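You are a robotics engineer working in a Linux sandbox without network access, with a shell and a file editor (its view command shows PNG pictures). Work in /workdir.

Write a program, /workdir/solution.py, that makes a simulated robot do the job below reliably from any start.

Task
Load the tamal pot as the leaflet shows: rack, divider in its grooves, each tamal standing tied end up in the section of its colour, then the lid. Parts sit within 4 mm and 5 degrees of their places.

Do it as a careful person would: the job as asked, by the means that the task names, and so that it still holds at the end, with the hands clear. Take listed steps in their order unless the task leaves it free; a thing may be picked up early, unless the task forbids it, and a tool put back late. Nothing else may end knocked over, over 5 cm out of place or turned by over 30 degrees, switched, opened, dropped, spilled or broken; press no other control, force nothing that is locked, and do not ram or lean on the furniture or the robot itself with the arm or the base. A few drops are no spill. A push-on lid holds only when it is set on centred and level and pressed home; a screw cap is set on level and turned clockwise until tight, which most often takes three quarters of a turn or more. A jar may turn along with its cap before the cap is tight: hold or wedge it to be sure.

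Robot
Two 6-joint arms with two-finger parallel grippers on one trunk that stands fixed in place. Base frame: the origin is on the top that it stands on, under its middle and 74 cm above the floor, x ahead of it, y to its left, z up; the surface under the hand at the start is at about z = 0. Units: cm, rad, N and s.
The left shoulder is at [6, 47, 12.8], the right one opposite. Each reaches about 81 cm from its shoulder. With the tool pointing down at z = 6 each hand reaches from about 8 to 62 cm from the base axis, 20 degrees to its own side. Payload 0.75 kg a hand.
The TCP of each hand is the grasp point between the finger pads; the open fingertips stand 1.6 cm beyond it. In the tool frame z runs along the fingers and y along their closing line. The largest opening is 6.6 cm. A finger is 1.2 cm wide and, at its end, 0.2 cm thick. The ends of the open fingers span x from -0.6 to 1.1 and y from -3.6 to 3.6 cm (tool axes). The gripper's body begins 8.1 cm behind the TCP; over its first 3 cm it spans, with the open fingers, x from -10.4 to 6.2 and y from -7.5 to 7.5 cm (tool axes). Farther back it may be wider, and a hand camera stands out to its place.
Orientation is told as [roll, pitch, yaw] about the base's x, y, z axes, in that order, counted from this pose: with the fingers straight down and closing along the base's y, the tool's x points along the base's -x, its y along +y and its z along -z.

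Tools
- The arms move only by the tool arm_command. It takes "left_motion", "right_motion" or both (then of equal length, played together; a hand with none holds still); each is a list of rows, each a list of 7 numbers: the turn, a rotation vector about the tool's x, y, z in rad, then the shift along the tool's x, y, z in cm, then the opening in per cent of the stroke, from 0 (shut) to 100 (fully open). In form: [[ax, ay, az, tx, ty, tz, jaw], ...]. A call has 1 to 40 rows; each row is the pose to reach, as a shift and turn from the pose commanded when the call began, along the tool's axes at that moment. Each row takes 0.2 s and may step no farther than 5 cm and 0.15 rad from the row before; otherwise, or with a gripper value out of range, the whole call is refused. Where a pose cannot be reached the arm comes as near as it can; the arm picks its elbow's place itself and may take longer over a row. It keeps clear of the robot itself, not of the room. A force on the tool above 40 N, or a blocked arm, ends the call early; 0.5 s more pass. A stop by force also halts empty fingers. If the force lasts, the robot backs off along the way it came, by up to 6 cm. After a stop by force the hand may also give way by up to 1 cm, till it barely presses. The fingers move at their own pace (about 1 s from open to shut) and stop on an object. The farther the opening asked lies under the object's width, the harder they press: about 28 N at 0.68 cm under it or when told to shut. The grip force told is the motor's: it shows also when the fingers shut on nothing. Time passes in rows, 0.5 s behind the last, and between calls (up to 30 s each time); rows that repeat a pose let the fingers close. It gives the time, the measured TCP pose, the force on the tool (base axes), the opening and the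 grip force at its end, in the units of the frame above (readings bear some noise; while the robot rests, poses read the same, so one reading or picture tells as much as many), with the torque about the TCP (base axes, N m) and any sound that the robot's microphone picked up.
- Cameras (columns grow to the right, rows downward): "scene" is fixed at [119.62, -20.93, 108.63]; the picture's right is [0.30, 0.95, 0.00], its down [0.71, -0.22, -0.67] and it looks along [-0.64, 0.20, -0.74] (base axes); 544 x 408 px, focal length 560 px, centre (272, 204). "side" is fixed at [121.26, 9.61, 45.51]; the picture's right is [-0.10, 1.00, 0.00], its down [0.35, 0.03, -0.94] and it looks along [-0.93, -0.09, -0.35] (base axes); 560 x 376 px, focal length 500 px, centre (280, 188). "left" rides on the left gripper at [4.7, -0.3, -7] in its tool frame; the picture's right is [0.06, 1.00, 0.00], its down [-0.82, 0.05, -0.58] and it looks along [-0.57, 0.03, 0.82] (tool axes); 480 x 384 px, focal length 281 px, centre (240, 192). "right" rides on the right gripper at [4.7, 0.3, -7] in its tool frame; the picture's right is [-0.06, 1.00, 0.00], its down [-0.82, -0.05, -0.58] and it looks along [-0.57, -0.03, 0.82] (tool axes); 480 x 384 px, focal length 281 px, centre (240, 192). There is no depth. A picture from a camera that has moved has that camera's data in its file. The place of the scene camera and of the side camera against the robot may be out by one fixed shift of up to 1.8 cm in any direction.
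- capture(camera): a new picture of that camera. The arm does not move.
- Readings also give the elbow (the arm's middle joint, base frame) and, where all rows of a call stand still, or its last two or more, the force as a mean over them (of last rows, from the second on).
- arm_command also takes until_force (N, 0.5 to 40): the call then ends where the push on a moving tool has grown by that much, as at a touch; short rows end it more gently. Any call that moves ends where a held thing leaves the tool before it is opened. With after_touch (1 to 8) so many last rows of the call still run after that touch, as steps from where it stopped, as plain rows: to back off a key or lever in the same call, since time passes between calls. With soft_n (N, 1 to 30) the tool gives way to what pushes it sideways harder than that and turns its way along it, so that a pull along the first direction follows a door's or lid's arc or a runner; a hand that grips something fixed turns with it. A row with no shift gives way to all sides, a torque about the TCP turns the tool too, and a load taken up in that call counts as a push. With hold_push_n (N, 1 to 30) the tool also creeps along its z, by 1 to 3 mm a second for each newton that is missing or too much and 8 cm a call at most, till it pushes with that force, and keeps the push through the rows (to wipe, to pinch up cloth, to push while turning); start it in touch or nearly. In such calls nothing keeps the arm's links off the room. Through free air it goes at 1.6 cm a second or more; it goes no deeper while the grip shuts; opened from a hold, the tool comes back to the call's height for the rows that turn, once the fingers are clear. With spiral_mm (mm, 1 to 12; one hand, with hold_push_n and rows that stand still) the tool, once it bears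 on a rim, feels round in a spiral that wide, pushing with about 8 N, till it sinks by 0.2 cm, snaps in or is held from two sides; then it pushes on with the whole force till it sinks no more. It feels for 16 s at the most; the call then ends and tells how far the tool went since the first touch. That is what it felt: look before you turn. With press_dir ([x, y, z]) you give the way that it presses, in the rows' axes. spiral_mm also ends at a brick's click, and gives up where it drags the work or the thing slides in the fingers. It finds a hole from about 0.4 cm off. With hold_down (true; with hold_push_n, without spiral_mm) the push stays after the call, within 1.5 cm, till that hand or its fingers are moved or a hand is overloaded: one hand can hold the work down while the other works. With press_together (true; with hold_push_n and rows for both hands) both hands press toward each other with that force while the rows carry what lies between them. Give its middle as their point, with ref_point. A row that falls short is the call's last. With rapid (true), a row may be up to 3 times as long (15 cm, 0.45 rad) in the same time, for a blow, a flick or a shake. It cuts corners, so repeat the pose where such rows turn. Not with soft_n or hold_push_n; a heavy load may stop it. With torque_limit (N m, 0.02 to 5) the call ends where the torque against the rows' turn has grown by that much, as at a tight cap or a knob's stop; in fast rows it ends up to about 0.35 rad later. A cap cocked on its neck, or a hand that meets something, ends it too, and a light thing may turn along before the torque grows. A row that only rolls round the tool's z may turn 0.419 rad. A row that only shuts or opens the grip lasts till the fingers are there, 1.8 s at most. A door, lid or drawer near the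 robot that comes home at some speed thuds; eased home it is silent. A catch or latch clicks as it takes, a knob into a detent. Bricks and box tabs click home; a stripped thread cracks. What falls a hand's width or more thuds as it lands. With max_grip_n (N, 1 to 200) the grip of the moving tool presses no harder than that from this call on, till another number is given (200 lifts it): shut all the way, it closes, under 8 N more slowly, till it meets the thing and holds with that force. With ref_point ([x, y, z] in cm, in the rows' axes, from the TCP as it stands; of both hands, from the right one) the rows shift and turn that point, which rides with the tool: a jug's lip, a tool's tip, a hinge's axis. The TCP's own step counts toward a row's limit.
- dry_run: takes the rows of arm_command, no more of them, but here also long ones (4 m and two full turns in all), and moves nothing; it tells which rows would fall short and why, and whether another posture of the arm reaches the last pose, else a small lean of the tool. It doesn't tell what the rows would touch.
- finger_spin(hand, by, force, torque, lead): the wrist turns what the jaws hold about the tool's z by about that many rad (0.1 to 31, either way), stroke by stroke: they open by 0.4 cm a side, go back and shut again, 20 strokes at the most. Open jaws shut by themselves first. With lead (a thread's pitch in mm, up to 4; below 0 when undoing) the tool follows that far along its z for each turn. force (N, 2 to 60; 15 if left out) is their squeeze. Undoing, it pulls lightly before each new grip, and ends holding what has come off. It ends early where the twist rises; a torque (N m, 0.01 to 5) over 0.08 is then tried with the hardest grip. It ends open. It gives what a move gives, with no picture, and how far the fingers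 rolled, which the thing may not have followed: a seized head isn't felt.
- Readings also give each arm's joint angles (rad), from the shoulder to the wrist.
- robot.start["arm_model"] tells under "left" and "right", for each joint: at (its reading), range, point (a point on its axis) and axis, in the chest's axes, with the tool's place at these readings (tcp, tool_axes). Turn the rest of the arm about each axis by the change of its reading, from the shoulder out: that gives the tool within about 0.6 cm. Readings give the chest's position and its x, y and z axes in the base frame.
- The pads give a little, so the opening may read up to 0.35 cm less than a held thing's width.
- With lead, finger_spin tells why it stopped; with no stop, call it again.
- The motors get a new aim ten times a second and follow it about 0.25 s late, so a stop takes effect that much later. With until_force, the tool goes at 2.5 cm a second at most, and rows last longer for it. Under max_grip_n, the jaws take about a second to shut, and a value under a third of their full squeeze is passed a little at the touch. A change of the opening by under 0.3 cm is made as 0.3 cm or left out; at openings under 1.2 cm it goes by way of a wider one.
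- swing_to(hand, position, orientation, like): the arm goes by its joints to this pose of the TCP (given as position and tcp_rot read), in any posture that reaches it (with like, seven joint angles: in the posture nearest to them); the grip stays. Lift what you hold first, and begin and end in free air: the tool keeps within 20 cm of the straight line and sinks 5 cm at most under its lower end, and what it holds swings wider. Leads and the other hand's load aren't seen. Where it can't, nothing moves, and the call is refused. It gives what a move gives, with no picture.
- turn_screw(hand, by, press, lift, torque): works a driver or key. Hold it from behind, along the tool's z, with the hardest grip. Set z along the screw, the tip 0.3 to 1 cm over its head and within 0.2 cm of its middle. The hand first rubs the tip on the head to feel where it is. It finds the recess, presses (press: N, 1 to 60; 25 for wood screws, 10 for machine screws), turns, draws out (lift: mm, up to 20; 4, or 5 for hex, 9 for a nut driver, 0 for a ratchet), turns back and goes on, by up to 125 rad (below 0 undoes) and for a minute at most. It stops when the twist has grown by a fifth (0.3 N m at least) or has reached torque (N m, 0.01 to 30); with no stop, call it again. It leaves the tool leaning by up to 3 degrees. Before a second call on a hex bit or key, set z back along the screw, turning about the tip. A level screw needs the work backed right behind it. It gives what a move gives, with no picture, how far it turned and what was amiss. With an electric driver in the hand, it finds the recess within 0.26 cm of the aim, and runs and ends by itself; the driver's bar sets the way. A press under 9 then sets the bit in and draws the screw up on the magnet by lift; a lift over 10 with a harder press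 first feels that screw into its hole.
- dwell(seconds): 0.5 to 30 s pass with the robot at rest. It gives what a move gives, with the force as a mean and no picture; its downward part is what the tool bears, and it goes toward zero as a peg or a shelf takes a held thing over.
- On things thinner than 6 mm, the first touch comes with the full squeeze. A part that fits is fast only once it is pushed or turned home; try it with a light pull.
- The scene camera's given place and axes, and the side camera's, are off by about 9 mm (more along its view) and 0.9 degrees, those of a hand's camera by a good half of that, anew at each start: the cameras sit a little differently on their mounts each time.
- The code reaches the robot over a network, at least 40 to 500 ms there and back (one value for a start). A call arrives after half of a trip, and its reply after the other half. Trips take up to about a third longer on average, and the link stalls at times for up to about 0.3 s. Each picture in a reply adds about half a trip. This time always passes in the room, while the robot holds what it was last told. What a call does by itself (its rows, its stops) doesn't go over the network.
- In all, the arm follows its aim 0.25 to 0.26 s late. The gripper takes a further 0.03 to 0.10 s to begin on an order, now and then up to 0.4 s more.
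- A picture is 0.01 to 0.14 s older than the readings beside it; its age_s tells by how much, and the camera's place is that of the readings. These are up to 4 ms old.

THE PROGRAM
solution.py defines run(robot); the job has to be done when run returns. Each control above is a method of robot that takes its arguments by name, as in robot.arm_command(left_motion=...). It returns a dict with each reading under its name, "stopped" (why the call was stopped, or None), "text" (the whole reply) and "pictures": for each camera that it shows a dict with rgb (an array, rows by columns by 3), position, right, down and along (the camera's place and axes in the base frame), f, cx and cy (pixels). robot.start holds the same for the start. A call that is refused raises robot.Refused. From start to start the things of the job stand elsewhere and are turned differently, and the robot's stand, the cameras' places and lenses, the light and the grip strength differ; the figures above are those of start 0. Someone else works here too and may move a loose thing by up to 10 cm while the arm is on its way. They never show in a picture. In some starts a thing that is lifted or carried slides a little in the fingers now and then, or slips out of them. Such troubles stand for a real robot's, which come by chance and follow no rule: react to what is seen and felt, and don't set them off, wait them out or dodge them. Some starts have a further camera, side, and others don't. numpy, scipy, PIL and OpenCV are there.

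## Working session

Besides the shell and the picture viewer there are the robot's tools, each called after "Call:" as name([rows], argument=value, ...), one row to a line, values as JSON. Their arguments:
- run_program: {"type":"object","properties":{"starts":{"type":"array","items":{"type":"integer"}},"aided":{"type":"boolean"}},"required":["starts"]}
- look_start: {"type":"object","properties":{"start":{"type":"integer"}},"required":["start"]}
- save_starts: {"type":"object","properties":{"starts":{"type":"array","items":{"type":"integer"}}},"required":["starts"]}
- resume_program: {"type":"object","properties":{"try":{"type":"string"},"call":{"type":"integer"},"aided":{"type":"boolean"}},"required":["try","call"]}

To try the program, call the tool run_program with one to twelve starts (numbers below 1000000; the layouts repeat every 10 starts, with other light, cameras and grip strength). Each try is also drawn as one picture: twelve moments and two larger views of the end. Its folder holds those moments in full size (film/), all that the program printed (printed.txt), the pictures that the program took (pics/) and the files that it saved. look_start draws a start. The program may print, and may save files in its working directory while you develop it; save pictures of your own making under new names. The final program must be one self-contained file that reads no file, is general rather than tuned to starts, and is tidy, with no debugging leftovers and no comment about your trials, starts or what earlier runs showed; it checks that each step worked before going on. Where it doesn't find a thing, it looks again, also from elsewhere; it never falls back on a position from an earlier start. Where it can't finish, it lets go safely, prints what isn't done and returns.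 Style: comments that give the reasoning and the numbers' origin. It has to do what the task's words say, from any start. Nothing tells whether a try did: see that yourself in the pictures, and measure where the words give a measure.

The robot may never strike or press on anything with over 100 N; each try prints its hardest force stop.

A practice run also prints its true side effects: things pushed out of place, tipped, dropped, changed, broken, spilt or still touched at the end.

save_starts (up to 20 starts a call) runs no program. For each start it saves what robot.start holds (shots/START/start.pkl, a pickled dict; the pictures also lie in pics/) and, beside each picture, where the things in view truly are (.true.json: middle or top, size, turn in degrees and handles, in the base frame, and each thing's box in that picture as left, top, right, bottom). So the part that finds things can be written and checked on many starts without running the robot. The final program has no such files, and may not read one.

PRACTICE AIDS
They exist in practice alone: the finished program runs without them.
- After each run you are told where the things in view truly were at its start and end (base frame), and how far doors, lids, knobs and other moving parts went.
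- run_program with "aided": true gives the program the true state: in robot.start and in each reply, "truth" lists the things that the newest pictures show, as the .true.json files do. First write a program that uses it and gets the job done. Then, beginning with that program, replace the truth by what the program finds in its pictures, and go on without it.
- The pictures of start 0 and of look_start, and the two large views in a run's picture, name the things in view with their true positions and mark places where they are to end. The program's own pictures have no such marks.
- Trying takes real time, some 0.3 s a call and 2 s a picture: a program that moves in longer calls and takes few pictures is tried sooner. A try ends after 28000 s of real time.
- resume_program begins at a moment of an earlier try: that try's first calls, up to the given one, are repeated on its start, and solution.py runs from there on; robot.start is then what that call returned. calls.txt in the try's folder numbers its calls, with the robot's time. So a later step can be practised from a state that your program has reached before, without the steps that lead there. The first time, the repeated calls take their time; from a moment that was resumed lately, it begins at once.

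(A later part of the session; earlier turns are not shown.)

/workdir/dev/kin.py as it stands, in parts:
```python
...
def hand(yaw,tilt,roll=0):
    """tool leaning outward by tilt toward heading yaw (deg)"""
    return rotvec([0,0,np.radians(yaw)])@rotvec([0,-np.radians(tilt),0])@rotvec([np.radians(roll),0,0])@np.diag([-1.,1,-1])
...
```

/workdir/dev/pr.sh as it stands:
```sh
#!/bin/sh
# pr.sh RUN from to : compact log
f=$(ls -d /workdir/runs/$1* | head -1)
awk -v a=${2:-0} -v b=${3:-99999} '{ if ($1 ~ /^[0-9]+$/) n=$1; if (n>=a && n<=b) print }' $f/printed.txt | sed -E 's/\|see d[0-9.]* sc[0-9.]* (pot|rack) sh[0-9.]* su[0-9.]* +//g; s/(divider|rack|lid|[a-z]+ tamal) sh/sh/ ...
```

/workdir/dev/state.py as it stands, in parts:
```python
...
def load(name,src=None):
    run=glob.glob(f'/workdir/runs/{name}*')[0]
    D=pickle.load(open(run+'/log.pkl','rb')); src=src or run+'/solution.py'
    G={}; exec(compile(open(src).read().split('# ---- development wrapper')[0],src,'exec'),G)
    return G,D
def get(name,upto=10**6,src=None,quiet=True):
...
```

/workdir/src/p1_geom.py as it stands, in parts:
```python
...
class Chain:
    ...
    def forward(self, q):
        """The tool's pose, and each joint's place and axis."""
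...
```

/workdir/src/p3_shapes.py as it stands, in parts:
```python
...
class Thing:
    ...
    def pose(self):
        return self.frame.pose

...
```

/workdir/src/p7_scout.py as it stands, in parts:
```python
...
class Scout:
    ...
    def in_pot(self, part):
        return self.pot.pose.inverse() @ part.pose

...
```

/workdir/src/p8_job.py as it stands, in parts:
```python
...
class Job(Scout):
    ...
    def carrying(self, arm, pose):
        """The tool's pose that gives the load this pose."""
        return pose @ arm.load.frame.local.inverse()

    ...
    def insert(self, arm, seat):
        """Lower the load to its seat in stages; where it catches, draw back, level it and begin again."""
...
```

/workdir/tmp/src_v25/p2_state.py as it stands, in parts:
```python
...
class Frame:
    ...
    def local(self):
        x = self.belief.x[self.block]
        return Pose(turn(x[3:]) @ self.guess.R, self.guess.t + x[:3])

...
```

Call:
run_program(starts=[3,6], aided=true)

```text
start 3: the program ran to its end; ended at 702 s after 251 calls; force stops 3, the hardest at 55 N; side effects: none; picture: runs/025_start3/film.png
truly, at the start (base frame, cm): steaming rack middle [42.8, -18.0, 7.5], turned 135.0 degrees; pot divider middle [50.2, 3.2, 5.8], turned -165.0 degrees; green tamal middle [13.4, 19.1, 6.4], turned 135.0 degrees; green tamal middle [22.6, 19.8, 6.4], turned 135.0 degrees; green tamal middle [4.2, 18.4, 6.4], turned 135.0 degrees; red tamal middle [14.1, 28.3, 6.4], turned 135.0 degrees; red tamal middle [12.7, 9.9, 6.4], turned 135.0 degrees; red tamal middle [17.7, 14.8, 6.4], turned 135.0 degrees; pink tamal middle [18.4, 24.0, 6.4], turned 135.0 degrees; pink tamal middle [9.2, 23.3, 6.4], turned 135.0 degrees; pink tamal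 middle [8.5, 14.1, 6.4], turned 135.0 degrees; domed lid middle [62.8, -16.8, 5.0], turned 135.0 degrees; tamal pot middle [27.9, -1.1, 7.0], turned 135.0 degrees; tamal work board middle [36.4, -0.4, 1.5], turned 135.0 degrees; leaflet middle [20.9, -26.9, 13.9], turned 121.0 degrees
truly, at the end (base frame, cm): steaming rack middle [27.7, -0.6, 7.9], turned 110.0 degrees; pot divider middle [8.3, -3.8, 5.0], turned -57.0 degrees; green tamal middle [13.4, 19.1, 6.4], turned 135.0 degrees; green tamal middle [22.6, 19.8, 6.4], turned 135.0 degrees; green tamal middle [4.2, 18.4, 6.4], turned 135.0 degrees; red tamal middle [14.1, 28.3, 6.4], turned 135.0 degrees; red tamal middle [12.7, 9.9, 6.4], turned 135.0 degrees; red tamal middle [17.7, 14.9, 6.4], turned 135.0 degrees; pink tamal middle [18.4, 24.1, 6.4], turned 135.0 degrees; pink tamal middle [9.2, 23.4, 6.4], turned 135.0 degrees; pink tamal middle [8.5, 14.2, 6.4], turned 135.0 degrees; domed lid middle [63.1, -16.9, 5.0], turned 135.0 degrees; leaflet middle [18.1, -27.4, 13.3], turned 128.0 degrees; tamal pot middle [27.7, -1.0, 7.0], turned 135.0 degrees
ider 0.44 |disc divider sc0.44 [4.87 0.55] |glance lid 0.72 |glance leaflet 0.55 
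204 |see d0.27 sc0.66  divider sh0.53 su2.3  
== divider risk 8.3 left yaw -86 lean 35 seat -60 [ 9.61 -3.51  1.19] 
206 |see d0.38 sc0.76  pot sh0.88 su0.4  
208 |see d0.32 sc0.20 divider NO 
TROUBLE Beginning anew: the divider is no longer where it was.

210 |glance pot 0.75 |glance divider 0.45 |disc divider sc0.42 [4.84 0.47] |glance lid 0.71 |glance leaflet 0.62 
213 |see d0.27 sc0.66  divider sh0.54 su1.7  
== divider risk 8.6 left yaw -86 lean 35 seat -60 [ 9.59 -3.56  1.19] 
215 |see d0.38 sc0.75  pot sh0.89 su0.4  
217 |see d0.31 sc0.19 divider NO 
TROUBLE Beginning anew: the divider is no longer where it was.

219 |glance pot 0.75 |glance divider 0.46 |disc divider sc0.42 [4.65 0.44] |glance lid 0.71 |glance leaflet 0.55 
222 |see d0.26 sc0.66  divider sh0.54 su1.4  
== divider risk 8.7 left yaw -86 lean 35 seat -60 [ 9.57 -3.6   1.18] 
224 |see d0.38 sc0.75  pot sh0.88 su0.2  REFUSED 225 arm_command row 1 steps farther than a row can; nothing moved

226 
TROUBLE Beginning anew: the left arm was refused: row 1 steps farther than a row can.

227 |glance pot 0.75 |glance divider 0.45 |disc divider sc0.43 [4.79 0.38] |glance lid 0.72 |glance leaflet 0.56 
== divider risk 8.7 left yaw -86 lean 35 seat -60 [ 9.57 -3.6   1.18] 
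229 |see d0.07 sc0.76  pot sh0.90 su0.3  
231 |see d0.32 sc0.22 divider NO 
TROUBLE Beginning anew: the divider is no longer where it was.

233 |glance pot 0.75 |glance divider 0.44 |disc divider sc0.43 [4.79 0.38] |glance lid 0.71 |glance leaflet 0.54 
236 |see d0.26 sc0.65  divider sh0.54 su1.6  
== divider risk 8.9 left yaw -86 lean 35 seat -60 [ 9.54 -3.62  1.18] 
238 |see d0.38 sc0.75  pot sh0.85 su0.5  
240 |see d0.32 sc0.21 divider NO 
TROUBLE Beginning anew: the divider is no longer where it was.

242 |glance pot 0.75 |glance divider 0.44 |disc divider sc0.43 [4.61 0.36] |glance lid 0.72 |glance leaflet 0.63 
245 |see d0.27 sc0.60  divider sh0.67 su2.2  
TROUBLE Beginning anew: no arm can take the divider.

246 |glance pot 0.74 |glance divider 0.45 |disc divider sc0.44 [4.73 0.33] |glance lid 0.72 |glance leaflet 0.53 REFUSED 247 arm_command row 1 steps farther than a row can; nothing moved

250 |see d0.18 sc0.65  divider sh0.59 su1.3  
TROUBLE Beginning anew: no arm can take the divider.
Not in place: divider, green tamal, green tamal, green tamal, red tamal, red tamal, red tamal, pink tamal, pink tamal, pink tamal, lid.
calls 251 cpu 188

start 6: the program ran to its end; ended at 1560 s after 779 calls; force stops 0; side effects: ts green1 on the floor; picture: runs/025_start6/film.png
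truly, at the start (base frame, cm): steaming rack middle [42.8, -18.0, 7.5], turned 135.0 degrees; pot divider middle [50.2, 3.2, 5.8], turned -165.0 degrees; green tamal middle [13.4, 19.1, 6.4], turned 135.0 degrees; green tamal middle [22.6, 19.8, 6.4], turned 135.0 degrees; green tamal middle [4.2, 18.4, 6.4], turned 135.0 degrees; red tamal middle [14.1, 28.3, 6.4], turned 135.0 degrees; red tamal middle [12.7, 9.9, 6.4], turned 135.0 degrees; red tamal middle [17.7, 14.8, 6.4], turned 135.0 degrees; pink tamal middle [18.4, 24.0, 6.4], turned 135.0 degrees; pink tamal middle [9.2, 23.3, 6.4], turned 135.0 degrees; pink tamal middle [8.5, 14.1, 6.4], turned 135.0 degrees; domed lid middle [62.8, -16.8, 5.0], turned 135.0 degrees; tamal pot middle [27.9, -1.1, 7.0], turned 135.0 degrees; tamal work board middle [36.4, -0.4, 1.5], turned 135.0 degrees; leaflet middle [15.1, -27.8, 13.3], turned 146.0 degrees
truly, at the end (base frame, cm): steaming rack middle [27.9, -1.0, 7.9], turned 133.0 degrees; pot divider middle [29.3, 0.3, 8.8], turned 134.0 degrees; green tamal middle [25.1, -4.0, 9.4], turned -139.0 degrees; green tamal middle [73.9, 34.1, -72.4], turned 136.0 degrees; green tamal middle [27.0, -7.0, 9.4], turned 46.0 degrees; red tamal middle [14.1, 28.3, 6.4], turned 135.0 degrees; red tamal middle [12.7, 9.9, 6.4], turned 135.0 degrees; red tamal middle [17.7, 14.8, 6.4], turned 135.0 degrees; pink tamal middle [18.4, 23.9, 6.4], turned 131.0 degrees; pink tamal middle [9.2, 23.3, 6.4], turned 135.0 degrees; pink tamal middle [8.5, 14.1, 6.4], turned 135.0 degrees; domed lid middle [62.8, -16.8, 5.0], turned 135.0 degrees; tamal work board middle [36.4, -0.4, 1.5], turned 135.0 degrees; tamal pot middle [27.9, -1.2, 7.0], turned 134.0 degrees; leaflet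 middle [15.4, -27.3, 13.3], turned 147.0 degrees
 tamal NO 
749 |see d0.18 sc0.64  divider sh0.82 su0.3  |see d0.07 sc0.74  pot sh0.96 su0.9  |see d0.06 sc0.50  red tamal sh0.74 su0.2  
751 |see d0.25 sc0.63  divider sh0.79 su0.7  |see d0.09 sc0.72  pot sh0.93 su0.9  |see d0.07 sc0.46  red tamal sh0.59 su0.5  |hunt green tamal sc0.60 [24.89 -4.02  4.26] axis [-0.  0.  1.] 
TROUBLE Beginning anew: no arm can take the green tamal.

752 |glance pot 0.70 |glance lid 0.74 |glance leaflet 0.76 
754 |see d0.26 sc0.66  divider sh0.83 su0.7  |see d0.09 sc0.75  pot sh0.97 su0.9  |see d0.06 sc0.53  red tamal sh0.72 su0.1  
756 |see d0.18 sc0.68  divider sh0.83 su0.5  |see d0.07 sc0.74  pot sh0.93 su1.0  |see d0.06 sc0.00 red tamal NO 
758 |see d0.18 sc0.65  divider sh0.78 su0.3  |see d0.07 sc0.75  pot sh0.95 su0.7  |see d0.06 sc0.49  red tamal sh0.74 su0.2  
760 |see d0.25 sc0.61  divider sh0.77 su0.7  |see d0.10 sc0.73  pot sh0.90 su1.6  |see d0.06 sc0.40  red tamal sh0.64 su0.4  |hunt green tamal sc0.59 [24.89 -4.17  4.41] axis [ 0. -0.  1.] 
TROUBLE Beginning anew: no arm can take the green tamal.

761 |glance pot 0.71 |glance lid 0.74 |glance leaflet 0.76 
763 |see d0.29 sc0.66  divider sh0.78 su0.8  |see d0.09 sc0.72  pot sh0.94 su0.8  |see d0.06 sc0.46  red tamal sh0.75 su0.3  REFUSED 764 arm_command row 1 steps farther than a row can; nothing moved

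767 |see d0.16 sc0.66  divider sh0.79 su0.5  |see d0.07 sc0.74  pot sh0.96 su1.0  |see d0.06 sc0.47  red tamal sh0.72 su0.3  
769 |see d0.25 sc0.63  divider sh0.78 su0.4  |see d0.10 sc0.73  pot sh0.90 su1.8  |see d0.07 sc0.37  red tamal sh0.00 su0.0 REJ |hunt green tamal sc0.64 [25.06 -3.9   4.56] axis [-0.04 -0.02  1.  ] 
TROUBLE Beginning anew: no arm can take the green tamal.

770 |glance pot 0.71 |glance lid 0.74 |glance leaflet 0.76 
772 |see d0.26 sc0.65  divider sh0.82 su0.5  |see d0.09 sc0.74  pot sh0.95 su0.9  |see d0.06 sc0.61  red tamal sh0.82 su0.3  
774 |see d0.18 sc0.67  divider sh0.78 su0.5  |see d0.07 sc0.74  pot sh0.94 su1.0  |see d0.05 sc0.00 red tamal NO 
776 |see d0.18 sc0.64  divider sh0.79 su0.4  |see d0.07 sc0.74  pot sh0.96 su0.8  |see d0.06 sc0.53  red tamal sh0.75 su0.2  
778 |see d0.25 sc0.64  divider sh0.82 su0.4  |see d0.09 sc0.72  pot sh0.91 su1.1  |see d0.06 sc0.42  red tamal sh0.67 su0.5  |hunt green tamal sc0.61 [25.03 -3.92  4.56] axis [-0.04 -0.02  1.  ] 
TROUBLE Beginning anew: no arm can take the green tamal.
Not in place: green tamal, red tamal, red tamal, red tamal, pink tamal, pink tamal, pink tamal, lid.
calls 779 cpu 259
```

```bash
cd /workdir; W=300 dev/pr.sh 025_start3 0 135 | sed -E 's/\|glance [a-z]+ [0-9.]+ //g' | cut -c1-260
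```

```text
0 |disc pot sc0.74 [28.41 -1.73] pot sh0.91 su1.2 |disc rack sc0.76 [ 41.67 -17.94] sh0.93 su1.5 |disc divider sc0.62 [49.97 1.23] sh0.88 su0.5 |disc lid sc0.72 [ 62.24 -16.81] sh0.91 su0.3 |disc leaflet sc0.75 [ 26.94 -22.47] leaflet sh0.62 su2.1 REFUSED 2 sw

5 fingers sh0.76 su2.6 |see d2.45 sc0.73 pot sh0.96 su1.3 
7 |see d0.09 sc0.72 pot sh0.95 su0.5 
9 |see d0.55 sc0.74 pot sh0.90 su1.6 
11 |see d0.34 sc0.75 pot sh0.92 su0.8 
13 fingers sh0.81 su2.3 |see d2.63 sc0.56 pot sh0.64 su3.8 
15 |see d0.39 sc0.52 pot sh0.34 su3.7 REJ 
18 |see d0.24 sc0.73 pot sh0.95 su0.4 
20 |see d0.56 sc0.69 pot sh0.70 su4.7 
23 |disc red tamal sc0.71 [12.07 9.7 ] sh0.68 su1.7 
25 |disc green tamal sc0.61 [ 3.86 19.25] sh0.61 su0.9 |disc green tamal sc0.50 [13.65 19.44] sh0.00 su0.0 REJ |disc green tamal sc0.28 [ 1.4 18.52] |disc green tamal sc0.50 [13.65 19.44] sh0.00 su0.0 REJ |disc green tamal sc0.28 [ 1.4 18.52] |see d0.28 sc0.65
27 |see d0.30 sc0.45 sh0.00 su0.0 REJ |disc green tamal sc0.69 [14.07 19.15] sh0.82 su1.9 |disc green tamal sc0.58 [ 4.45 18.79] sh0.65 su1.2 |disc green tamal sc0.31 [16.76 18.22] |see d0.26 sc0.61 sh0.78 su1.4 |see d0.17 sc0.62 sh0.72 su1.4 |disc red tamal s
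29 |see d0.27 sc0.71 sh0.82 su2.7 |see d0.26 sc0.65 pot sh0.50 su3.2 
31 |see d0.28 sc0.54 sh0.68 su0.6 |see d0.13 sc0.64 pot sh0.67 su3.4 
33 |see d0.31 sc0.71 sh0.73 su1.6 |see d0.15 sc0.26 pot NO 
35 |see d0.30 sc0.71 sh0.70 su1.9 |see d0.15 sc0.09 pot NO |hunt green tamal sc0.59 [13.89 18.86 1.2 ] axis [ 0.04 -0. 1. ] 
37 |see d0.18 sc0.67 sh0.63 su1.1 |see d0.14 sc0.54 sh0.67 su1.7 |see d0.38 sc0.64 sh0.80 su0.6 |see d0.13 sc0.72 sh0.84 su1.0 |see d0.12 sc0.71 sh0.74 su1.3 |see d0.11 sc0.39 sh0.00 su0.0 REJ |disc red tamal sc0.46 [15.12 28.71] sh0.00 su0.0 REJ |disc red tam
39 |see d0.27 sc0.66 sh0.80 su1.2 |see d0.13 sc0.60 sh0.65 su0.7 |see d0.25 sc0.58 sh0.67 su1.1 |see d0.11 sc0.65 sh0.88 su0.5 |see d0.10 sc0.65 sh0.62 su0.3 |see d0.52 sc0.67 sh0.75 su0.7 |see d0.10 sc0.65 sh0.81 su0.8 |see d0.10 sc0.54 sh0.73 su1.1 |see d0.0
40 
42 |see d0.31 sc0.33 sh0.22 su3.8 REJ |disc rack sc0.73 [ 40.95 -12.21] sh0.93 su0.9 
== rack risk 0.4 right yaw 61 lean 25 seat 149 [ 40.95 -12.06 1.2 ] 
44 |see d0.39 sc0.64 pot sh0.70 su3.5 
46 |see d0.26 sc0.60 sh0.89 su1.2 
48 |see d0.11 sc0.65 sh0.93 su0.6 
49 |gap 0.68 
51 |gap 0.68 |load sc0.63 ang0 [ 0.09 0. -0.04] sh0.93 su0.6 
54 |see d0.08 sc0.62 pot sh0.37 su1.0 REJ |see d0.29 sc0.00 pot NO 
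TROUBLE Beginning anew: the pot is no longer where it was.

55 |load sc0.64 ang1 [0.22 0. 0.01] sh0.88 su7.7 REJ 
57 |load sc0.20 ang0 [ 0.67 -0.03 -1.28] 
58 |see d0.41 sc0.34 sh0.31 su3.5 REJ 
 STOP 63 stopped in row 1 (right hand): the held thing left the tool

66 |disc rack sc0.53 [-21.67 -42.43] sh0.43 su0.8 REJ |disc rack sc0.49 [ 45.2 -14.07] sh0.47 su0.8 
69 |see d0.36 sc0.72 pot sh0.97 su1.2 
71 |see d0.32 sc0.32 sh0.31 su7.5 REJ |disc rack sc0.43 [ 49.07 -14.25] sh0.33 su3.7 REJ |disc rack sc0.30 [49.56 -9.41] |see d0.30 sc0.05 pot NO |see d0.39 sc0.00 red tamal NO |see d0.38 sc0.00 red tamal NO 
73 |see d0.59 sc0.35 sh0.20 su5.6 REJ |disc rack sc0.46 [ 48.83 -13.94] sh0.31 su1.6 REJ |disc rack sc0.34 [53.02 -7.7 ] |see d0.38 sc0.37 pot sh0.77 su1.4 |see d0.19 sc0.00 red tamal NO |see d0.21 sc0.00 red tamal NO 
75 |see d0.58 sc0.33 sh0.30 su3.8 REJ |disc rack sc0.46 [ 49.28 -14.25] sh0.30 su3.2 REJ |disc rack sc0.35 [51.04 -6.81] |see d0.29 sc0.06 pot NO |see d0.38 sc0.00 red tamal NO |see d0.36 sc0.00 red tamal NO 
77 |see d0.60 sc0.34 sh0.34 su3.1 REJ |disc rack sc0.46 [ 48.96 -14.49] sh0.34 su1.6 REJ |disc rack sc0.28 [49.78 -9.17] |see d0.32 sc0.27 pot NO |see d0.41 sc0.00 red tamal NO |see d0.39 sc0.00 red tamal NO |hunt rack sc0.73 [ 49.68 -14.23 3.01] axis [-0.31 0
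== rack risk 0.3 right yaw 67 lean 25 seat 126 [ 49.68 -14.23 3.01] 
79 |see d0.36 sc0.69 pot sh0.77 su1.8 
81 |see d0.50 sc0.54 sh0.82 su1.0 
84 |see d0.15 sc0.64 sh0.90 su0.9 
86 |gap 0.68 
88 |gap 0.68 |load sc0.62 ang0 [0.15 0.08 0.25] sh0.87 su1.9 
91 |see d0.08 sc0.58 pot sh0.60 su1.7 |see d0.31 sc0.00 pot NO |gap 0.68 |load sc0.53 ang0 [-0.13 -0. -0.05] sh0.84 su10.2 REJ sh0.88 su1.2 |at [ 0.09 0.11 12.75] tilt [-0.43 -0.21] yaw 125.6 [-0.7, -0.5, -2.6] 
92 |to [0. 0. 6.5] 
95 |see d0.07 sc0.68 pot sh0.72 su1.3 |see d0.29 sc0.58 pot sh0.92 su1.1 |gap 0.68 |load sc0.61 ang0 [-0.09 -0. -0.18] sh0.58 su7.6 REJ sh0.89 su1.3 |at [-0.06 0.04 6.72] tilt [0.12 0.06] yaw 126.1 [0.6, 1.2, -0.9] |to [0. 0. 1.4] 
98 |see d0.06 sc0.68 pot sh0.78 su1.0 |see d0.12 sc0.26 pot NO |gap 0.68 |load sc0.61 ang0 [-0. 0. -0.] sh0.67 su3.3 sh0.89 su4.3 |at [0.24 0.14 1.57] tilt [-0.04 0.21] yaw 125.5 [-0.8, -1.3, -1.1] 
101 |land [ 0.11 -0.04 0.13] 
103 |see d0.05 sc0.66 pot sh0.79 su0.7 |see d0.10 sc0.24 pot NO |gap 0.68 |load sc0.62 ang1 [-0. 0. 0.] sh0.74 su2.9 sh0.85 su6.6 |at [ 0.3 -0.05 0.52] tilt [-1.03 0.06] yaw 124.9 [-1.7, -2.2, -2.8] 
104 |land [-0.06 -0.03 -0.06] 
106 |see d0.05 sc0.67 pot sh0.78 su1.1 |see d0.10 sc0.22 pot NO |gap 0.68 |load sc0.62 ang1 [-0.09 -0. 0.04] sh0.69 su2.6 sh0.91 su2.8 |at [ 0.03 -0.12 0.36] tilt [-0.79 -0.05] yaw 125.2 [0.4, 1.0, -2.0] 
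110 |see d0.23 sc0.61 sh0.85 su2.8 |see d0.17 sc0.56 sh0.89 su6.0 |home [-0.03 -0.18 0.3 ] tilt [-0.98 0.48] yaw 124.7 
111 
113 |see d0.40 sc0.55 sh0.59 su1.3 
== divider risk 2.0 left yaw -75 lean 25 seat 180 [50.15 1.51 1.2 ] 
115 |see d0.31 sc0.75 pot sh0.88 su1.0 
117 |see d0.23 sc0.49 sh0.58 su4.4 
121 |see d0.12 sc0.38 sh0.48 su2.6 
124 |gap 0.15 
126 |gap 0.11 |load sc0.46 ang0 [-0.3 0.01 0.8 ] sh0.84 su1.8 
TROUBLE Beginning anew: the left arm was left short of its aim.

129 |load sc0.49 ang1 [-0.13 0. -0.05] sh0.81 su1.4 
133 |disc divider sc0.51 [-14.75 -42.06] sh0.50 su0.4 
 STOP 144 stopped in row 6 (left hand): the force on the tool passed its limit at 46 N (the readings are from after the stop) (hand on the robot's body)

 STOP 146 stopped in row 6 (left hand): the force on the tool passed its limit at 46 N (the readings are from after the stop) (hand on the robot's body)

 STOP 148 stopped in row 6 (left hand): the force on the tool passed its limit at 55 N (the readings are from after the stop) (hand on the robot's body)
```

View /workdir/runs/025_start3/film.png

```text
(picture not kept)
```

```bash
cd /workdir && cat dev/show.py; cat dev/replay.py | head -60; python3 - <<'EOF'
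import pickle,numpy as np
np.set_printoptions(precision=2,suppress=True,linewidth=200)
D=pickle.load(open('runs/025_start3/log.pkl','rb'))
s=D['start']; print(s['left_joint angles'],s['right_joint angles'],s['left_position'],s['right_position'])
for i,(n,k,r) in enumerate(D['log'][:150],1):
    if n=='capture': continue
    if not(i<22 or 50<i<66 or 122<i<146): continue
    side='left' if 'left_motion' in k or k.get('hand')=='left' else 'right'
    if isinstance(r,str): print(i,n,side,r[:200]); continue
    print(i,n[:5],side[0],len(k.get(side+'_motion',[])),r[side+'_position'],np.delete(r[side+'_joint angles'],2),r[side+'_finger_gap'],r[side+'_force'],(r['stopped'] or '')[:40], 'SHORT' if 'short' in r['text'] else '')
print(D['log'][126][2]['text'][:900])
EOF
```

```text
import sys,pickle,glob,numpy as np
np.set_printoptions(precision=2,suppress=True,linewidth=200)
run=glob.glob(f'/workdir/runs/{sys.argv[1]}*')[0]
D=pickle.load(open(run+'/log.pkl','rb'))
a,b=int(sys.argv[2]),int(sys.argv[3])
for i in range(a,min(b,len(D['log']))+1):
    n,k,r=D['log'][i-1]
    if isinstance(r,str): print(i,n,r); continue
    if n=='capture': print(i,n,k); continue
    s='left' if 'left_motion' in k or k.get('hand')=='left' else 'right'
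    rows=np.array(k.get(s+'_motion',[[0]*7]))
    print(i,n,s,len(rows),rows[-1],{x:k[x] for x in k if 'motion' not in x and x not in('like','orientation')},'t',r['t'],'pos',r[s+'_position'],'F',r[s+'_force'],'gap',r[s+'_finger_gap'],'gf',r[s+'_gripper_force'],r['stopped'] or '', [ (x,r[x]) for x in r if 'sound' in x or 'hear' in x])
    if len(sys.argv)>4: print(r['text'])
"""replay.py RUN [solution file] [call numbers to draw...]: runs a program against a logged try"""
import sys,pickle,glob,os,numpy as np,cv2
sys.path.insert(0,'/workdir'); from mont import mont
run=glob.glob(f'/workdir/runs/{sys.argv[1]}*')[0]; args=sys.argv[2:]
src=args.pop(0) if args and args[0].endswith('.py') else run+'/solution.py'
scale=float(os.environ.get('SC',1.3)); cols=int(os.environ.get('COLS',3))
want=[int(a) for a in args]
D=pickle.load(open(run+'/log.pkl','rb'))
sys.path.insert(0,'/workdir/dev'); from state import End,Refused,Mock
G={}; code=open(src).read().split('# ---- development wrapper')[0]; exec(compile(code,src,'exec'),G)
COL=[(0,255,255),(0,0,255),(255,255,0),(0,255,0),(255,0,255),(255,128,0),(255,255,255),(0,128,255),(0,0,255),(0,0,255)]
last={}; ims=[]; labs=[]
oi=G['Picture'].__init__
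def pi(s,*a,**k): oi(s,*a,**k); last['pic']=s; last['n']=len(M.log)
G['Picture'].__init__=pi
si=G['Sight'].__init__
def s2(s,*a,**k): si(s,*a,**k); last['S']=s
G['Sight'].__init__=s2
def draw():
    if last.get('pic') is None or last['n'] not in want: return
    pic,S=last['pic'],last['S']; last['pic']=None
    im=cv2.resize((pic.rgb[...,::-1]**0.85*255).astype(np.uint8),None,fx=scale,fy=scale,interpolation=cv2.INTER_CUBIC)
    if not os.environ.get('RAW'):
      for t in S.things+([pic.fingers] if pic.fingers else []):
        pose=t.pose; o=S.visible(pic,t,pose)
        if not len(o.points): continue
        at,n,d=S.drawn(pic,o,pose); cl=pic.clear(at)|(t is pic.fingers)
        for a,b,k,c,z in zip(at,n,o.kind,cl,d):
            if z<1 or not np.all(np.abs(a)<2000) or not c: continue
            p=(a+.5)*scale-.5; dot=k>=G['LINE']
            cv2.line(im,tuple(np.int32(p*16)),tuple(np.int32((p+(0 if dot else 3)*b)*16)),COL[k],2 if dot else 1,cv2.LINE_AA,4)
    ims.append(im); labs.append(str(last['n']))
M=G['ROBOT']=Mock(D,max(want) if want else 10**6,draw)
try: G['run'](M)
except End: pass
except Exception:
    import traceback; traceback.print_exc()
draw()
if ims: mont(ims,'/workdir/tmp/m.png',min(cols,len(ims)),1,labs)
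[0.66, -0.042, 0.0, 1.407, 0.0, 1.799, 0.66] [1.096, 0.714, 0.0, 0.311, 0.0, 2.14, 1.087] [32.54, 26.37, 29.22] [28.59, -3.16, 27.18]
1 swing l 0 [32.45, 26.48, 30.08] [ 0.66 -0.02  1.36 -0.    1.85  0.66] 6.61 [-1.8, 1.9, -2.5]  
2 swing_to right REFUSED it found no way there; nothing moved
3 swing r 0 [27.89, -4.48, 26.6] [1.1  0.58 0.59 0.   2.03 1.09] 6.61 [2.6, 5.8, 2.3]  
4 arm_c r 19 [23.98, -7.0, 26.18] [1.15 0.3  1.05 0.   1.79 0.01] 6.61 [-0.1, -0.6, -0.2]  
6 arm_c r 4 [24.71, -6.48, 24.68] [1.12 0.31 1.09 0.03 1.73 0.01] 6.61 [1.3, 2.2, 0.0]  
8 arm_c r 10 [24.36, -15.82, 26.37] [ 0.94 -0.21  1.73  0.18  1.28 -0.46] 6.61 [0.5, 1.2, 1.3]  
10 arm_c r 11 [18.64, -11.16, 29.46] [ 1.25 -0.02  1.38 -0.04  1.62  0.36] 6.61 [-0.8, -2.8, -2.1]  
12 arm_c l 20 [23.12, 8.27, 21.69] [ 1.16 -0.01  1.66 -0.    1.15  0.01] 6.61 [-0.1, -1.0, 0.4]  
14 arm_c l 12 [14.95, 9.46, 25.76] [ 1.47 -0.06  1.58 -0.26  1.41  0.94] 6.61 [0.2, -0.6, -0.6]  
16 arm_c l 17 [5.08, 23.45, 27.42] [ 1.61 -0.62  2.    0.    1.42  0.07] 6.61 [-1.3, -0.4, -0.4]  
17 arm_c r 8 [24.22, -7.28, 26.53] [ 1.13  0.29  1.06  0.03  1.78 -0.01] 6.61 [0.0, 1.3, 0.0]  
19 arm_c l 11 [22.96, 19.48, 23.36] [ 0.86 -0.4   2.03  0.3   1.09 -0.55] 6.61 [-0.5, -0.6, -0.6]  
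52 arm_c r 29 [27.94, -1.37, 25.35] [ 1.13  0.23  1.25 -0.01  1.24  0.07] 0.68 [0.2, -1.9, -2.9]  
56 arm_c r 29 [45.04, -15.41, 18.41] [ 0.62  0.18  1.58  0.19  0.9  -0.43] 1.82 [11.0, -6.9, 16.0]  
59 arm_c r 10 [44.09, -15.08, 20.05] [ 0.64  0.17  1.51  0.18  1.   -0.41] 1.37 [9.2, -4.1, 12.8]  
60 arm_c r 9 [44.04, -15.16, 20.01] [ 0.64  0.17  1.52  0.18  1.   -0.42] 1.37 [11.6, -6.5, 16.2]  
61 arm_c r 15 [45.15, -16.46, 16.28] [ 0.61  0.21  1.59  0.18  0.91 -0.44] 2.39 [16.9, -12.1, 16.1]  
62 swing r 0 [45.24, -16.91, 17.11] [ 0.59  0.2   1.57  0.18  0.95 -0.43] 0.65 [-2.2, -0.4, 1.6]  
63 arm_c r 14 [45.07, -16.67, 17.09] [ 0.6   0.2   1.57  0.18  0.95 -0.43] 0.0 [0.6, 0.9, 0.7] stopped in row 1 (right hand): the held  
64 swing r 0 [44.72, -16.83, 17.48] [ 0.6   0.2   1.55  0.18  1.   -0.43] 0.0 [-3.6, -0.9, -0.9]  
65 arm_c r 3 [44.86, -16.86, 17.51] [ 0.6   0.2   1.55  0.18  1.   -0.42] 3.8 [-0.3, -0.7, 0.9]  
123 arm_c l 4 [50.24, 4.81, 9.21] [ 0.67  0.73  0.97  0.31  1.1  -0.64] 2.24 [1.4, -2.4, -0.1]  
124 arm_c l 3 [50.13, 4.86, 9.21] [ 0.67  0.73  0.97  0.31  1.11 -0.64] 0.15 [-2.3, 1.9, 1.4]  
125 arm_c l 6 [50.23, 4.76, 11.28] [ 0.67  0.73  0.9   0.3   1.19 -0.61] 0.11 [4.2, -2.7, -0.1]  
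127 arm_c l 33 [3.9, -2.59, 26.59] [ 1.77  0.53  0.72 -0.42  1.85  1.48] 0.11 [2.5, 6.1, -3.8]  SHORT
128 swing l 0 [3.69, -2.57, 27.0] [ 1.77  0.58  0.62 -0.43  1.93  1.45] 0.11 [0.6, 6.7, -3.6]  
130 arm_c l 40 [3.78, -2.6, 23.57] [ 1.77  0.52  0.84 -0.41  1.78  1.52] 0.11 [-0.8, -7.2, 2.3]  SHORT
131 swing l 0 [3.71, -2.5, 23.96] [ 1.77  0.55  0.78 -0.41  1.84  1.5 ] 0.11 [1.0, 5.9, -2.4]  
132 arm_c l 3 [3.77, -2.53, 24.0] [ 1.77  0.55  0.78 -0.41  1.84  1.5 ] 3.84 [0.7, 5.1, -1.8]  
134 arm_c r 40 [-1.73, -39.37, 32.86] [ 2.59 -1.07  2.01 -0.12  1.69  0.25] 6.57 [-1.0, 0.9, 1.6]  SHORT
135 arm_c r 28 [-1.45, -39.31, 32.86] [ 2.36 -1.07  2.01 -0.01  1.68  0.05] 6.57 [-0.2, 0.0, 1.3]  SHORT
136 swing r 0 [-1.35, -39.35, 33.76] [ 2.27 -1.05  1.97  0.04  1.71 -0.02] 6.57 [0.5, -1.3, -2.3]  
137 arm_c r 40 [-2.75, -49.4, 28.24] [ 1.61 -1.41  2.17  0.51  2.   -0.75] 6.57 [1.2, 0.6, 1.2]  
138 arm_c r 8 [-2.84, -49.25, 21.88] [ 1.6  -1.56  2.41  0.5   1.94 -0.8 ] 6.57 [1.3, -0.3, 1.8]  SHORT
139 swing r 0 [-2.81, -49.31, 22.82] [ 1.59 -1.54  2.37  0.5   1.95 -0.8 ] 6.57 [-0.6, -0.1, -2.7]  
140 arm_c r 6 [-2.81, -49.39, 21.97] [ 1.59 -1.57  2.4   0.5   1.94 -0.8 ] 6.57 [-0.6, 0.3, 1.4]  SHORT
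141 swing r 0 [-2.75, -49.45, 22.92] [ 1.59 -1.55  2.37  0.5   1.95 -0.8 ] 6.57 [0.2, -0.6, -3.2]  
142 arm_c r 7 [-2.72, -49.52, 22.29] [ 1.6  -1.57  2.39  0.49  1.95 -0.8 ] 6.57 [-0.4, -0.6, 1.0]  SHORT
143 swing r 0 [-2.7, -49.6, 23.25] [ 1.6  -1.55  2.35  0.49  1.96 -0.8 ] 6.57 [0.1, -1.1, -3.3]  
144 arm_c l 23 [3.68, -2.95, 23.48] [ 1.76  0.48  0.91 -0.37  1.7   1.52] 6.61 [-1.1, -5.0, -2.6] stopped in row 6 (left hand): the force  
145 swing l 0 [3.68, -2.93, 23.89] [ 1.76  0.51  0.84 -0.37  1.76  1.5 ] 6.61 [1.1, 3.9, -2.3]  
t: 307.6
left_position: [3.9, -2.59, 26.59]
left_tcp_rot: [-0.021, -0.407, -0.164]
left_force: [2.5, 6.1, -3.8]
left_ft_torque: [0.01, 0.0, 0.04]
left_finger_gap: 0.11
left_gripper_force: 33.3
left_joint angles: [1.773, 0.534, 0.0, 0.721, -0.424, 1.855, 1.477]
left_elbow: [1.91, 26.99, 35.6]
left hand out of reach, approached as far as the arm can: row 26 (row 26: the arm would meet the robot's body; short by 0.7 cm and 0.017 rad)
right_position: [24.0, -15.74, 29.23]
right_tcp_rot: [0.004, -0.384, 1.43]
right_force: [-0.2, 0.8, 0.2]
right_ft_torque: [-0.01, 0.01, -0.02]
right_finger_gap: 6.57
right_gripper_force: 0.0
right_joint angles: [0.951, -0.208, 0.0, 1.634, 0.18, 1.379, -0.485]
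right_elbow: [5.79, -47.3, 43.4]
left joints allow a turn about the tool's z of: [1.047, -1.047]
chest position: [0.01, 0.02, 12.79]
chest axes: [[1.0, 0.0, 0.0], [0.0, 1.0, 0.0], [0.0, 0.0, 1.0]]
```

```bash
cd /workdir && sed -i 's/^COL=.*/COL=[(0,255,255),(0,0,255),(255,255,0),(0,255,0),(255,0,255),(255,128,0),(255,255,255),(255,255,255),(255,255,255),(0,0,255)]+[(0,0,255)]*4/; s/dot=k>=G\[.LINE.\]/dot=k==G["LINE"] or k>=G["DOT"]/' dev/replay.py && SC=1.2 COLS=3 python3 dev/replay.py 025_start3 13 15 20 44 53 115 >/dev/null; python3 - <<'EOF'
import sys; sys.path.insert(0,'dev')
from state import *
np.set_printoptions(precision=2,suppress=True,linewidth=200)
G,job,D=get('025_start3',126)
arm=job.arms[0]
print('pot',job.pot.pose.t,'rack',job.in_pot(job.rack).t,'local',arm.load.frame.local.t, 'pose',arm.pose.t)
rows=np.array(D['log'][126][1]['left_motion']); print(rows[::3])
for a in job.arms:
    x=job.belief.x; h=a.hand
    print(a.side,'off',np.degrees(x[h.offset]),'sag',np.degrees(x[h.sag]),'rest',np.degrees(x[h.rest]),'cam',x[h.camera.block],'bias',a.bias*1000)
print({k:(v['f'],v['cx'],v['cy']) for k,v in D['start']['pictures'].items()})
EOF
```

```text
pot [27.36 -0.49  1.12] rack [-0.03 -0.18  0.3 ] local [ 0.75 -0.01  8.22] pose [49.91  3.43 10.48]
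[[  0.     0.    -0.01   0.72   0.15  -0.6    0.  ]
 [ -0.     0.    -0.01   1.15  -1.03  -4.82   0.  ]
 [ -0.01  -0.01  -0.     0.93  -3.44 -11.88   0.  ]
 [ -0.01  -0.01   0.     1.26  -5.52 -17.28   0.  ]
 [ -0.     0.    -0.     1.23  -7.33 -17.82   0.  ]
 [ -0.07  -0.01  -0.16   1.59 -13.87 -17.34   0.  ]
 [ -0.19  -0.01  -0.43   2.19 -25.7  -16.54   0.  ]
 [ -0.33   0.    -0.73   2.41 -38.21 -15.09   0.  ]
 [ -0.43   0.    -0.93   2.69 -46.91 -14.67   0.  ]
 [ -0.45  -0.01  -0.97   3.59 -48.65 -14.41   0.  ]
 [ -0.45  -0.01  -0.97   5.32 -48.52 -11.73   0.  ]]
left off [ 1.41  1.58 -0.26 -2.19 -1.89 -3.75] sag [ 0.    0.   -0.04 -0.04  0.14  0.  ] rest [ 0.29 -0.12  0.07  0.24  0.58  0.12] cam [ 0.39 -0.2  -0.4  -0.   -0.   -0.  ] bias [-1.63 -8.62  2.93 -0.57 -3.97  1.3 ]
right off [ 1.56  1.6  -1.23 -1.75  0.31  1.85] sag [ 0.   -0.01 -0.01  0.    0.02  0.  ] rest [-0.23 -0.02  0.16  0.16  0.02  0.26] cam [-0.34  0.78 -0.31  0.    0.    0.  ] bias [ 1.96  2.68 -5.41 -0.58 -1.12  1.47]
{'scene': (433.7, 272.0, 204.0), 'right': (280.7, 240.0, 192.0), 'left': (280.7, 240.0, 192.0), 'side': (516.5, 280.0, 188.0)}
```

View /workdir/tmp/m.png

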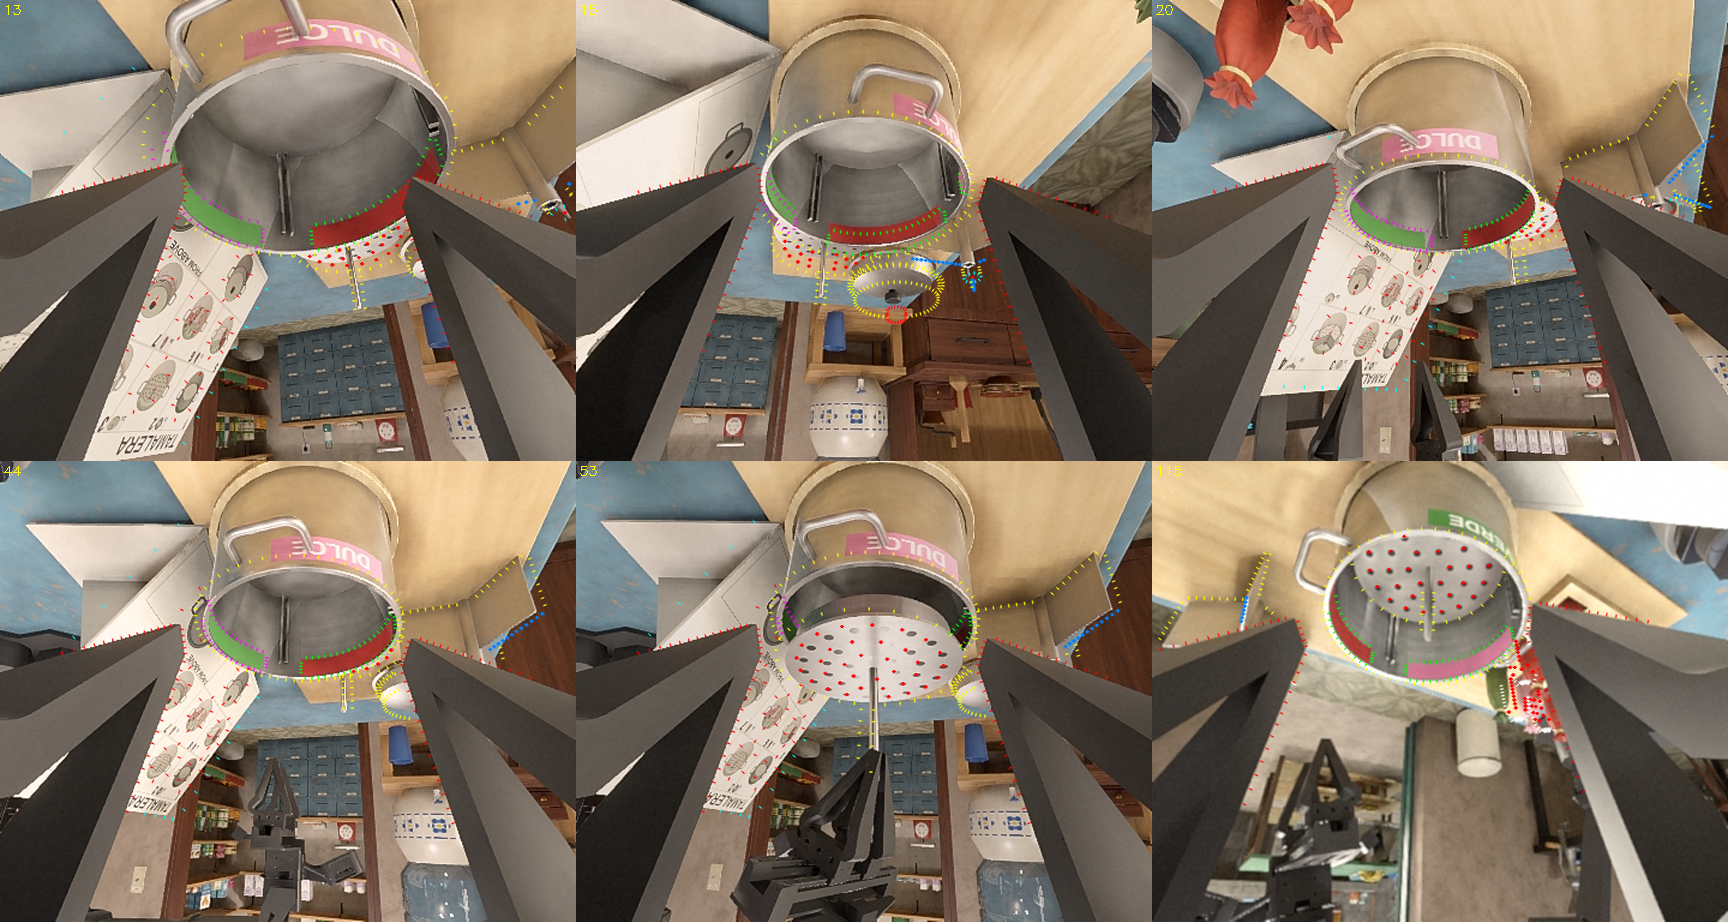

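```bash
cd /workdir && python3 - <<'EOF'
import sys; sys.path.insert(0,'dev')
from state import *
np.set_printoptions(precision=3,suppress=True,linewidth=200)
for n in (55,126):
    G,job,D=get('025_start3',n)
    for a in job.arms: print(n,a.side,np.abs(a.aim.R@a.aim.R.T-np.eye(3)).max(), a.aim.t, a.chain.forward(a.hand.q)[0].t)
    if n==55:
        arm=job.arms[1]; print('origin',job.rack.origin.t,'tool',job.carrying(arm,job.rack.origin).t, arm.pose.t)
for i in (48,50,52,56): print(i,D['log'][i-1][2].get('right_position'))
for i in range(1,60):
    r=D['log'][i-1][2]
    if not isinstance(r,str) and 'truth' in r:
        for t in r['truth']:
            if 'rack' in t['name']: print(i,r.get('t'),t.get('middle'),end='; ')
EOF
W=200 dev/pr.sh 025_start6 | grep -E "==|TROUBLE|STOP|REFUSED|home|CAUGHT" | sed -E 's/\|see[^|]*//g' | cut -c1-170 | head -40
```

```text
55 left 0.0012913884266707587 [19.01 16.23 26.79] [19.   16.28 26.06]
55 right 8.182048760496663e-05 [27.92 -1.36 27.08] [27.92 -1.34 25.38]
origin [ 41.06 -12.02   1.2 ] tool [ 41.17 -11.81  12.83] [27.03 -0.42 25.34]
126 left 2.760264061701892 [50.41  4.44 13.58] [50.23  4.75 11.29]
126 right 0.08433270361722012 [ 23.99 -15.99  29.88] [ 23.93 -15.62  29.35]
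48 None
50 [41.68, -13.28, 14.93]
52 [27.94, -1.37, 25.35]
56 [45.04, -15.41, 18.41]
1 25.6 None; 3 26.9 None; 4 31.5 None; 5 None None; 6 33.6 None; 7 None None; 8 36.7 None; 9 None None; 10 40.1 None; 11 None None; 12 45.2 None; 13 None None; 14 48.9 None; 15 None None; 16 53.5 None; 17 55.9 None; 18 None None; 19 59.1 None; 20 None None; 21 None None; 22 63.7 None; 23 None None; 24 68.1 None; 25 None None; 26 80.5 None; 27 None None; 28 90.0 None; 29 None None; 30 94.0 None; 31 None None; 32 98.3 None; 33 None None; 34 102.5 None; 35 None None; 36 108.7 None; 37 None None; 38 114.9 None; 39 None None; 40 None None; 41 119.8 None; 42 None None; 43 127.9 None; 44 None None; 45 131.4 None; 46 None None; 47 134.7 None; 48 None None; 49 136.8 None; 50 138.7 None; 51 None None; 52 146.2 None; 53 None None; 54 None None; 55 None None; 56 154.6 None; 57 None None; 58 None None; 59 158.5 None; == rack risk 0.4 right yaw 60 lean 25 seat 150 [ 43.12 -18.7 1.2 ] 
54 |home [-0.03 -0.01 0.35] tilt [-0.02 -0. ] yaw 150.2 
== divider risk 2.3 left yaw -75 lean 25 seat 180 [50.98 0.96 1.21] 
TROUBLE Beginning anew: the left arm was refused: row 1 steps farther than a row can.
== divider risk 2.3 left yaw -75 lean 25 seat 60 [50.88 0.98 1.15] 
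TROUBLE Beginning anew: the left arm was refused: row 1 steps farther than a row can.
== divider risk 2.0 left yaw -76 lean 25 seat 180 [50.91 1.14 1.15] 
TROUBLE Beginning anew: the left arm was refused: row 1 steps farther than a row can.
== divider risk 2.1 left yaw -76 lean 25 seat 180 [50.97 1.23 1.13] 
 STOP 241 stopped in row 9 (left hand): the force on the tool changed by as much as was asked
TROUBLE Beginning anew: the left arm was stopped in row 9 (left hand): the force on the tool changed by as much as was asked.
== divider risk 2.0 left yaw -76 lean 25 seat 180 [51.1 1.27 1.1 ] 
TROUBLE Beginning anew: the left arm was refused: row 1 steps farther than a row can.
== divider risk 2.5 left yaw -76 lean 25 seat 60 [51.25 1.34 1.09] 
TROUBLE Beginning anew: the left arm was left short of its aim.
== green tamal risk 4.8 left yaw 44 lean 30 seat 180 [ 3.95 18.18 1.21] 
382 |home [4.56 3.46 3.13] tilt [0.39 0.76] yaw -180.0 
== green tamal risk 4.4 left yaw -136 lean 20 seat 0 [22.42 19.51 1.2 ] REFUSED 384 arm_command row 1 steps farther than a row can; nothing moved
TROUBLE Beginning anew: the right arm was refused: row 1 steps farther than a row can.
== green tamal risk 4.4 left yaw -136 lean 20 seat 0 [22.42 19.51 1.2 ] 
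 STOP 399 stopped in row 15 (left hand): the held thing left the tool
TROUBLE Beginning anew: the left arm was stopped in row 15 (left hand): the held thing left the tool.
== RESCUE green tamal risk 2.4 left lean 60 at 6.3 tool [-0.62 -0.26 -0.74] end [51.33 1.44 1.2 ] 0.0 [ 0.22 -0.84 -0.5 ] 
== green tamal risk 5.1 left yaw -136 lean 20 seat 0 [13.12 18.79 1.17] 
454 |gap 2.74 |load sc0.53 ang1 [-0.39 0. 0.67] sh0.72 su3.5 REFUSED 455 arm_command row 1 steps farther than a row can; nothing moved
TROUBLE Beginning anew: the left arm was refused: row 1 steps farther than a row can.
== green tamal risk 5.1 left yaw -136 lean 20 seat 0 [13.33 18.82 1.18] 
503 |land [-0.65 -0.25 0.13] REFUSED 504 arm_command row 1 steps farther than a row can; nothing moved
TROUBLE Beginning anew: the left arm was refused: row 1 steps farther than a row can.
== green tamal risk 5.2 left yaw -133 lean 20 seat 0 [13.45 18.71 1. ] 
556 |home [3.86 0.04 3.12] tilt [-0.24 -0.18] yaw -0.2 
== RESCUE green tamal risk 1.3 left lean 60 at 6.3 tool [ 0. -0.87 -0.5 ] end [51.33 1.44 1.2 ] 0.0 [ 0.22 -0.84 -0.5 ] REFUSED 561 swing_to it found no way there; nothin
TROUBLE Beginning anew: the left arm was left short of its aim.
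== RESCUE green tamal risk 1.3 left lean 60 at 6.3 tool [ 0. -0.87 -0.5 ] end [51.33 1.44 1.2 ] 0.0 [ 0.22 -0.84 -0.5 ] 
 STOP 574 stopped in row 11 (left hand): the held thing left the tool
TROUBLE Beginning anew: the left arm was stopped in row 11 (left hand): the held thing left the tool.
== RESCUE green tamal risk 1.4 left lean 45 at 6.2 tool [ 0.47 -0.53 -0.71] end [51.33 1.44 1.2 ] 0.0 [ 0.35 -0.61 -0.71] 
TROUBLE Beginning anew: the green tamal has slid too far to be carried.
== RESCUE green tamal risk 1.4 left lean 45 at 6.2 tool [ 0.46 -0.54 -0.71] end [51.33 1.44 1.2 ] 0.0 [ 0.35 -0.61 -0.71] 
623 
```

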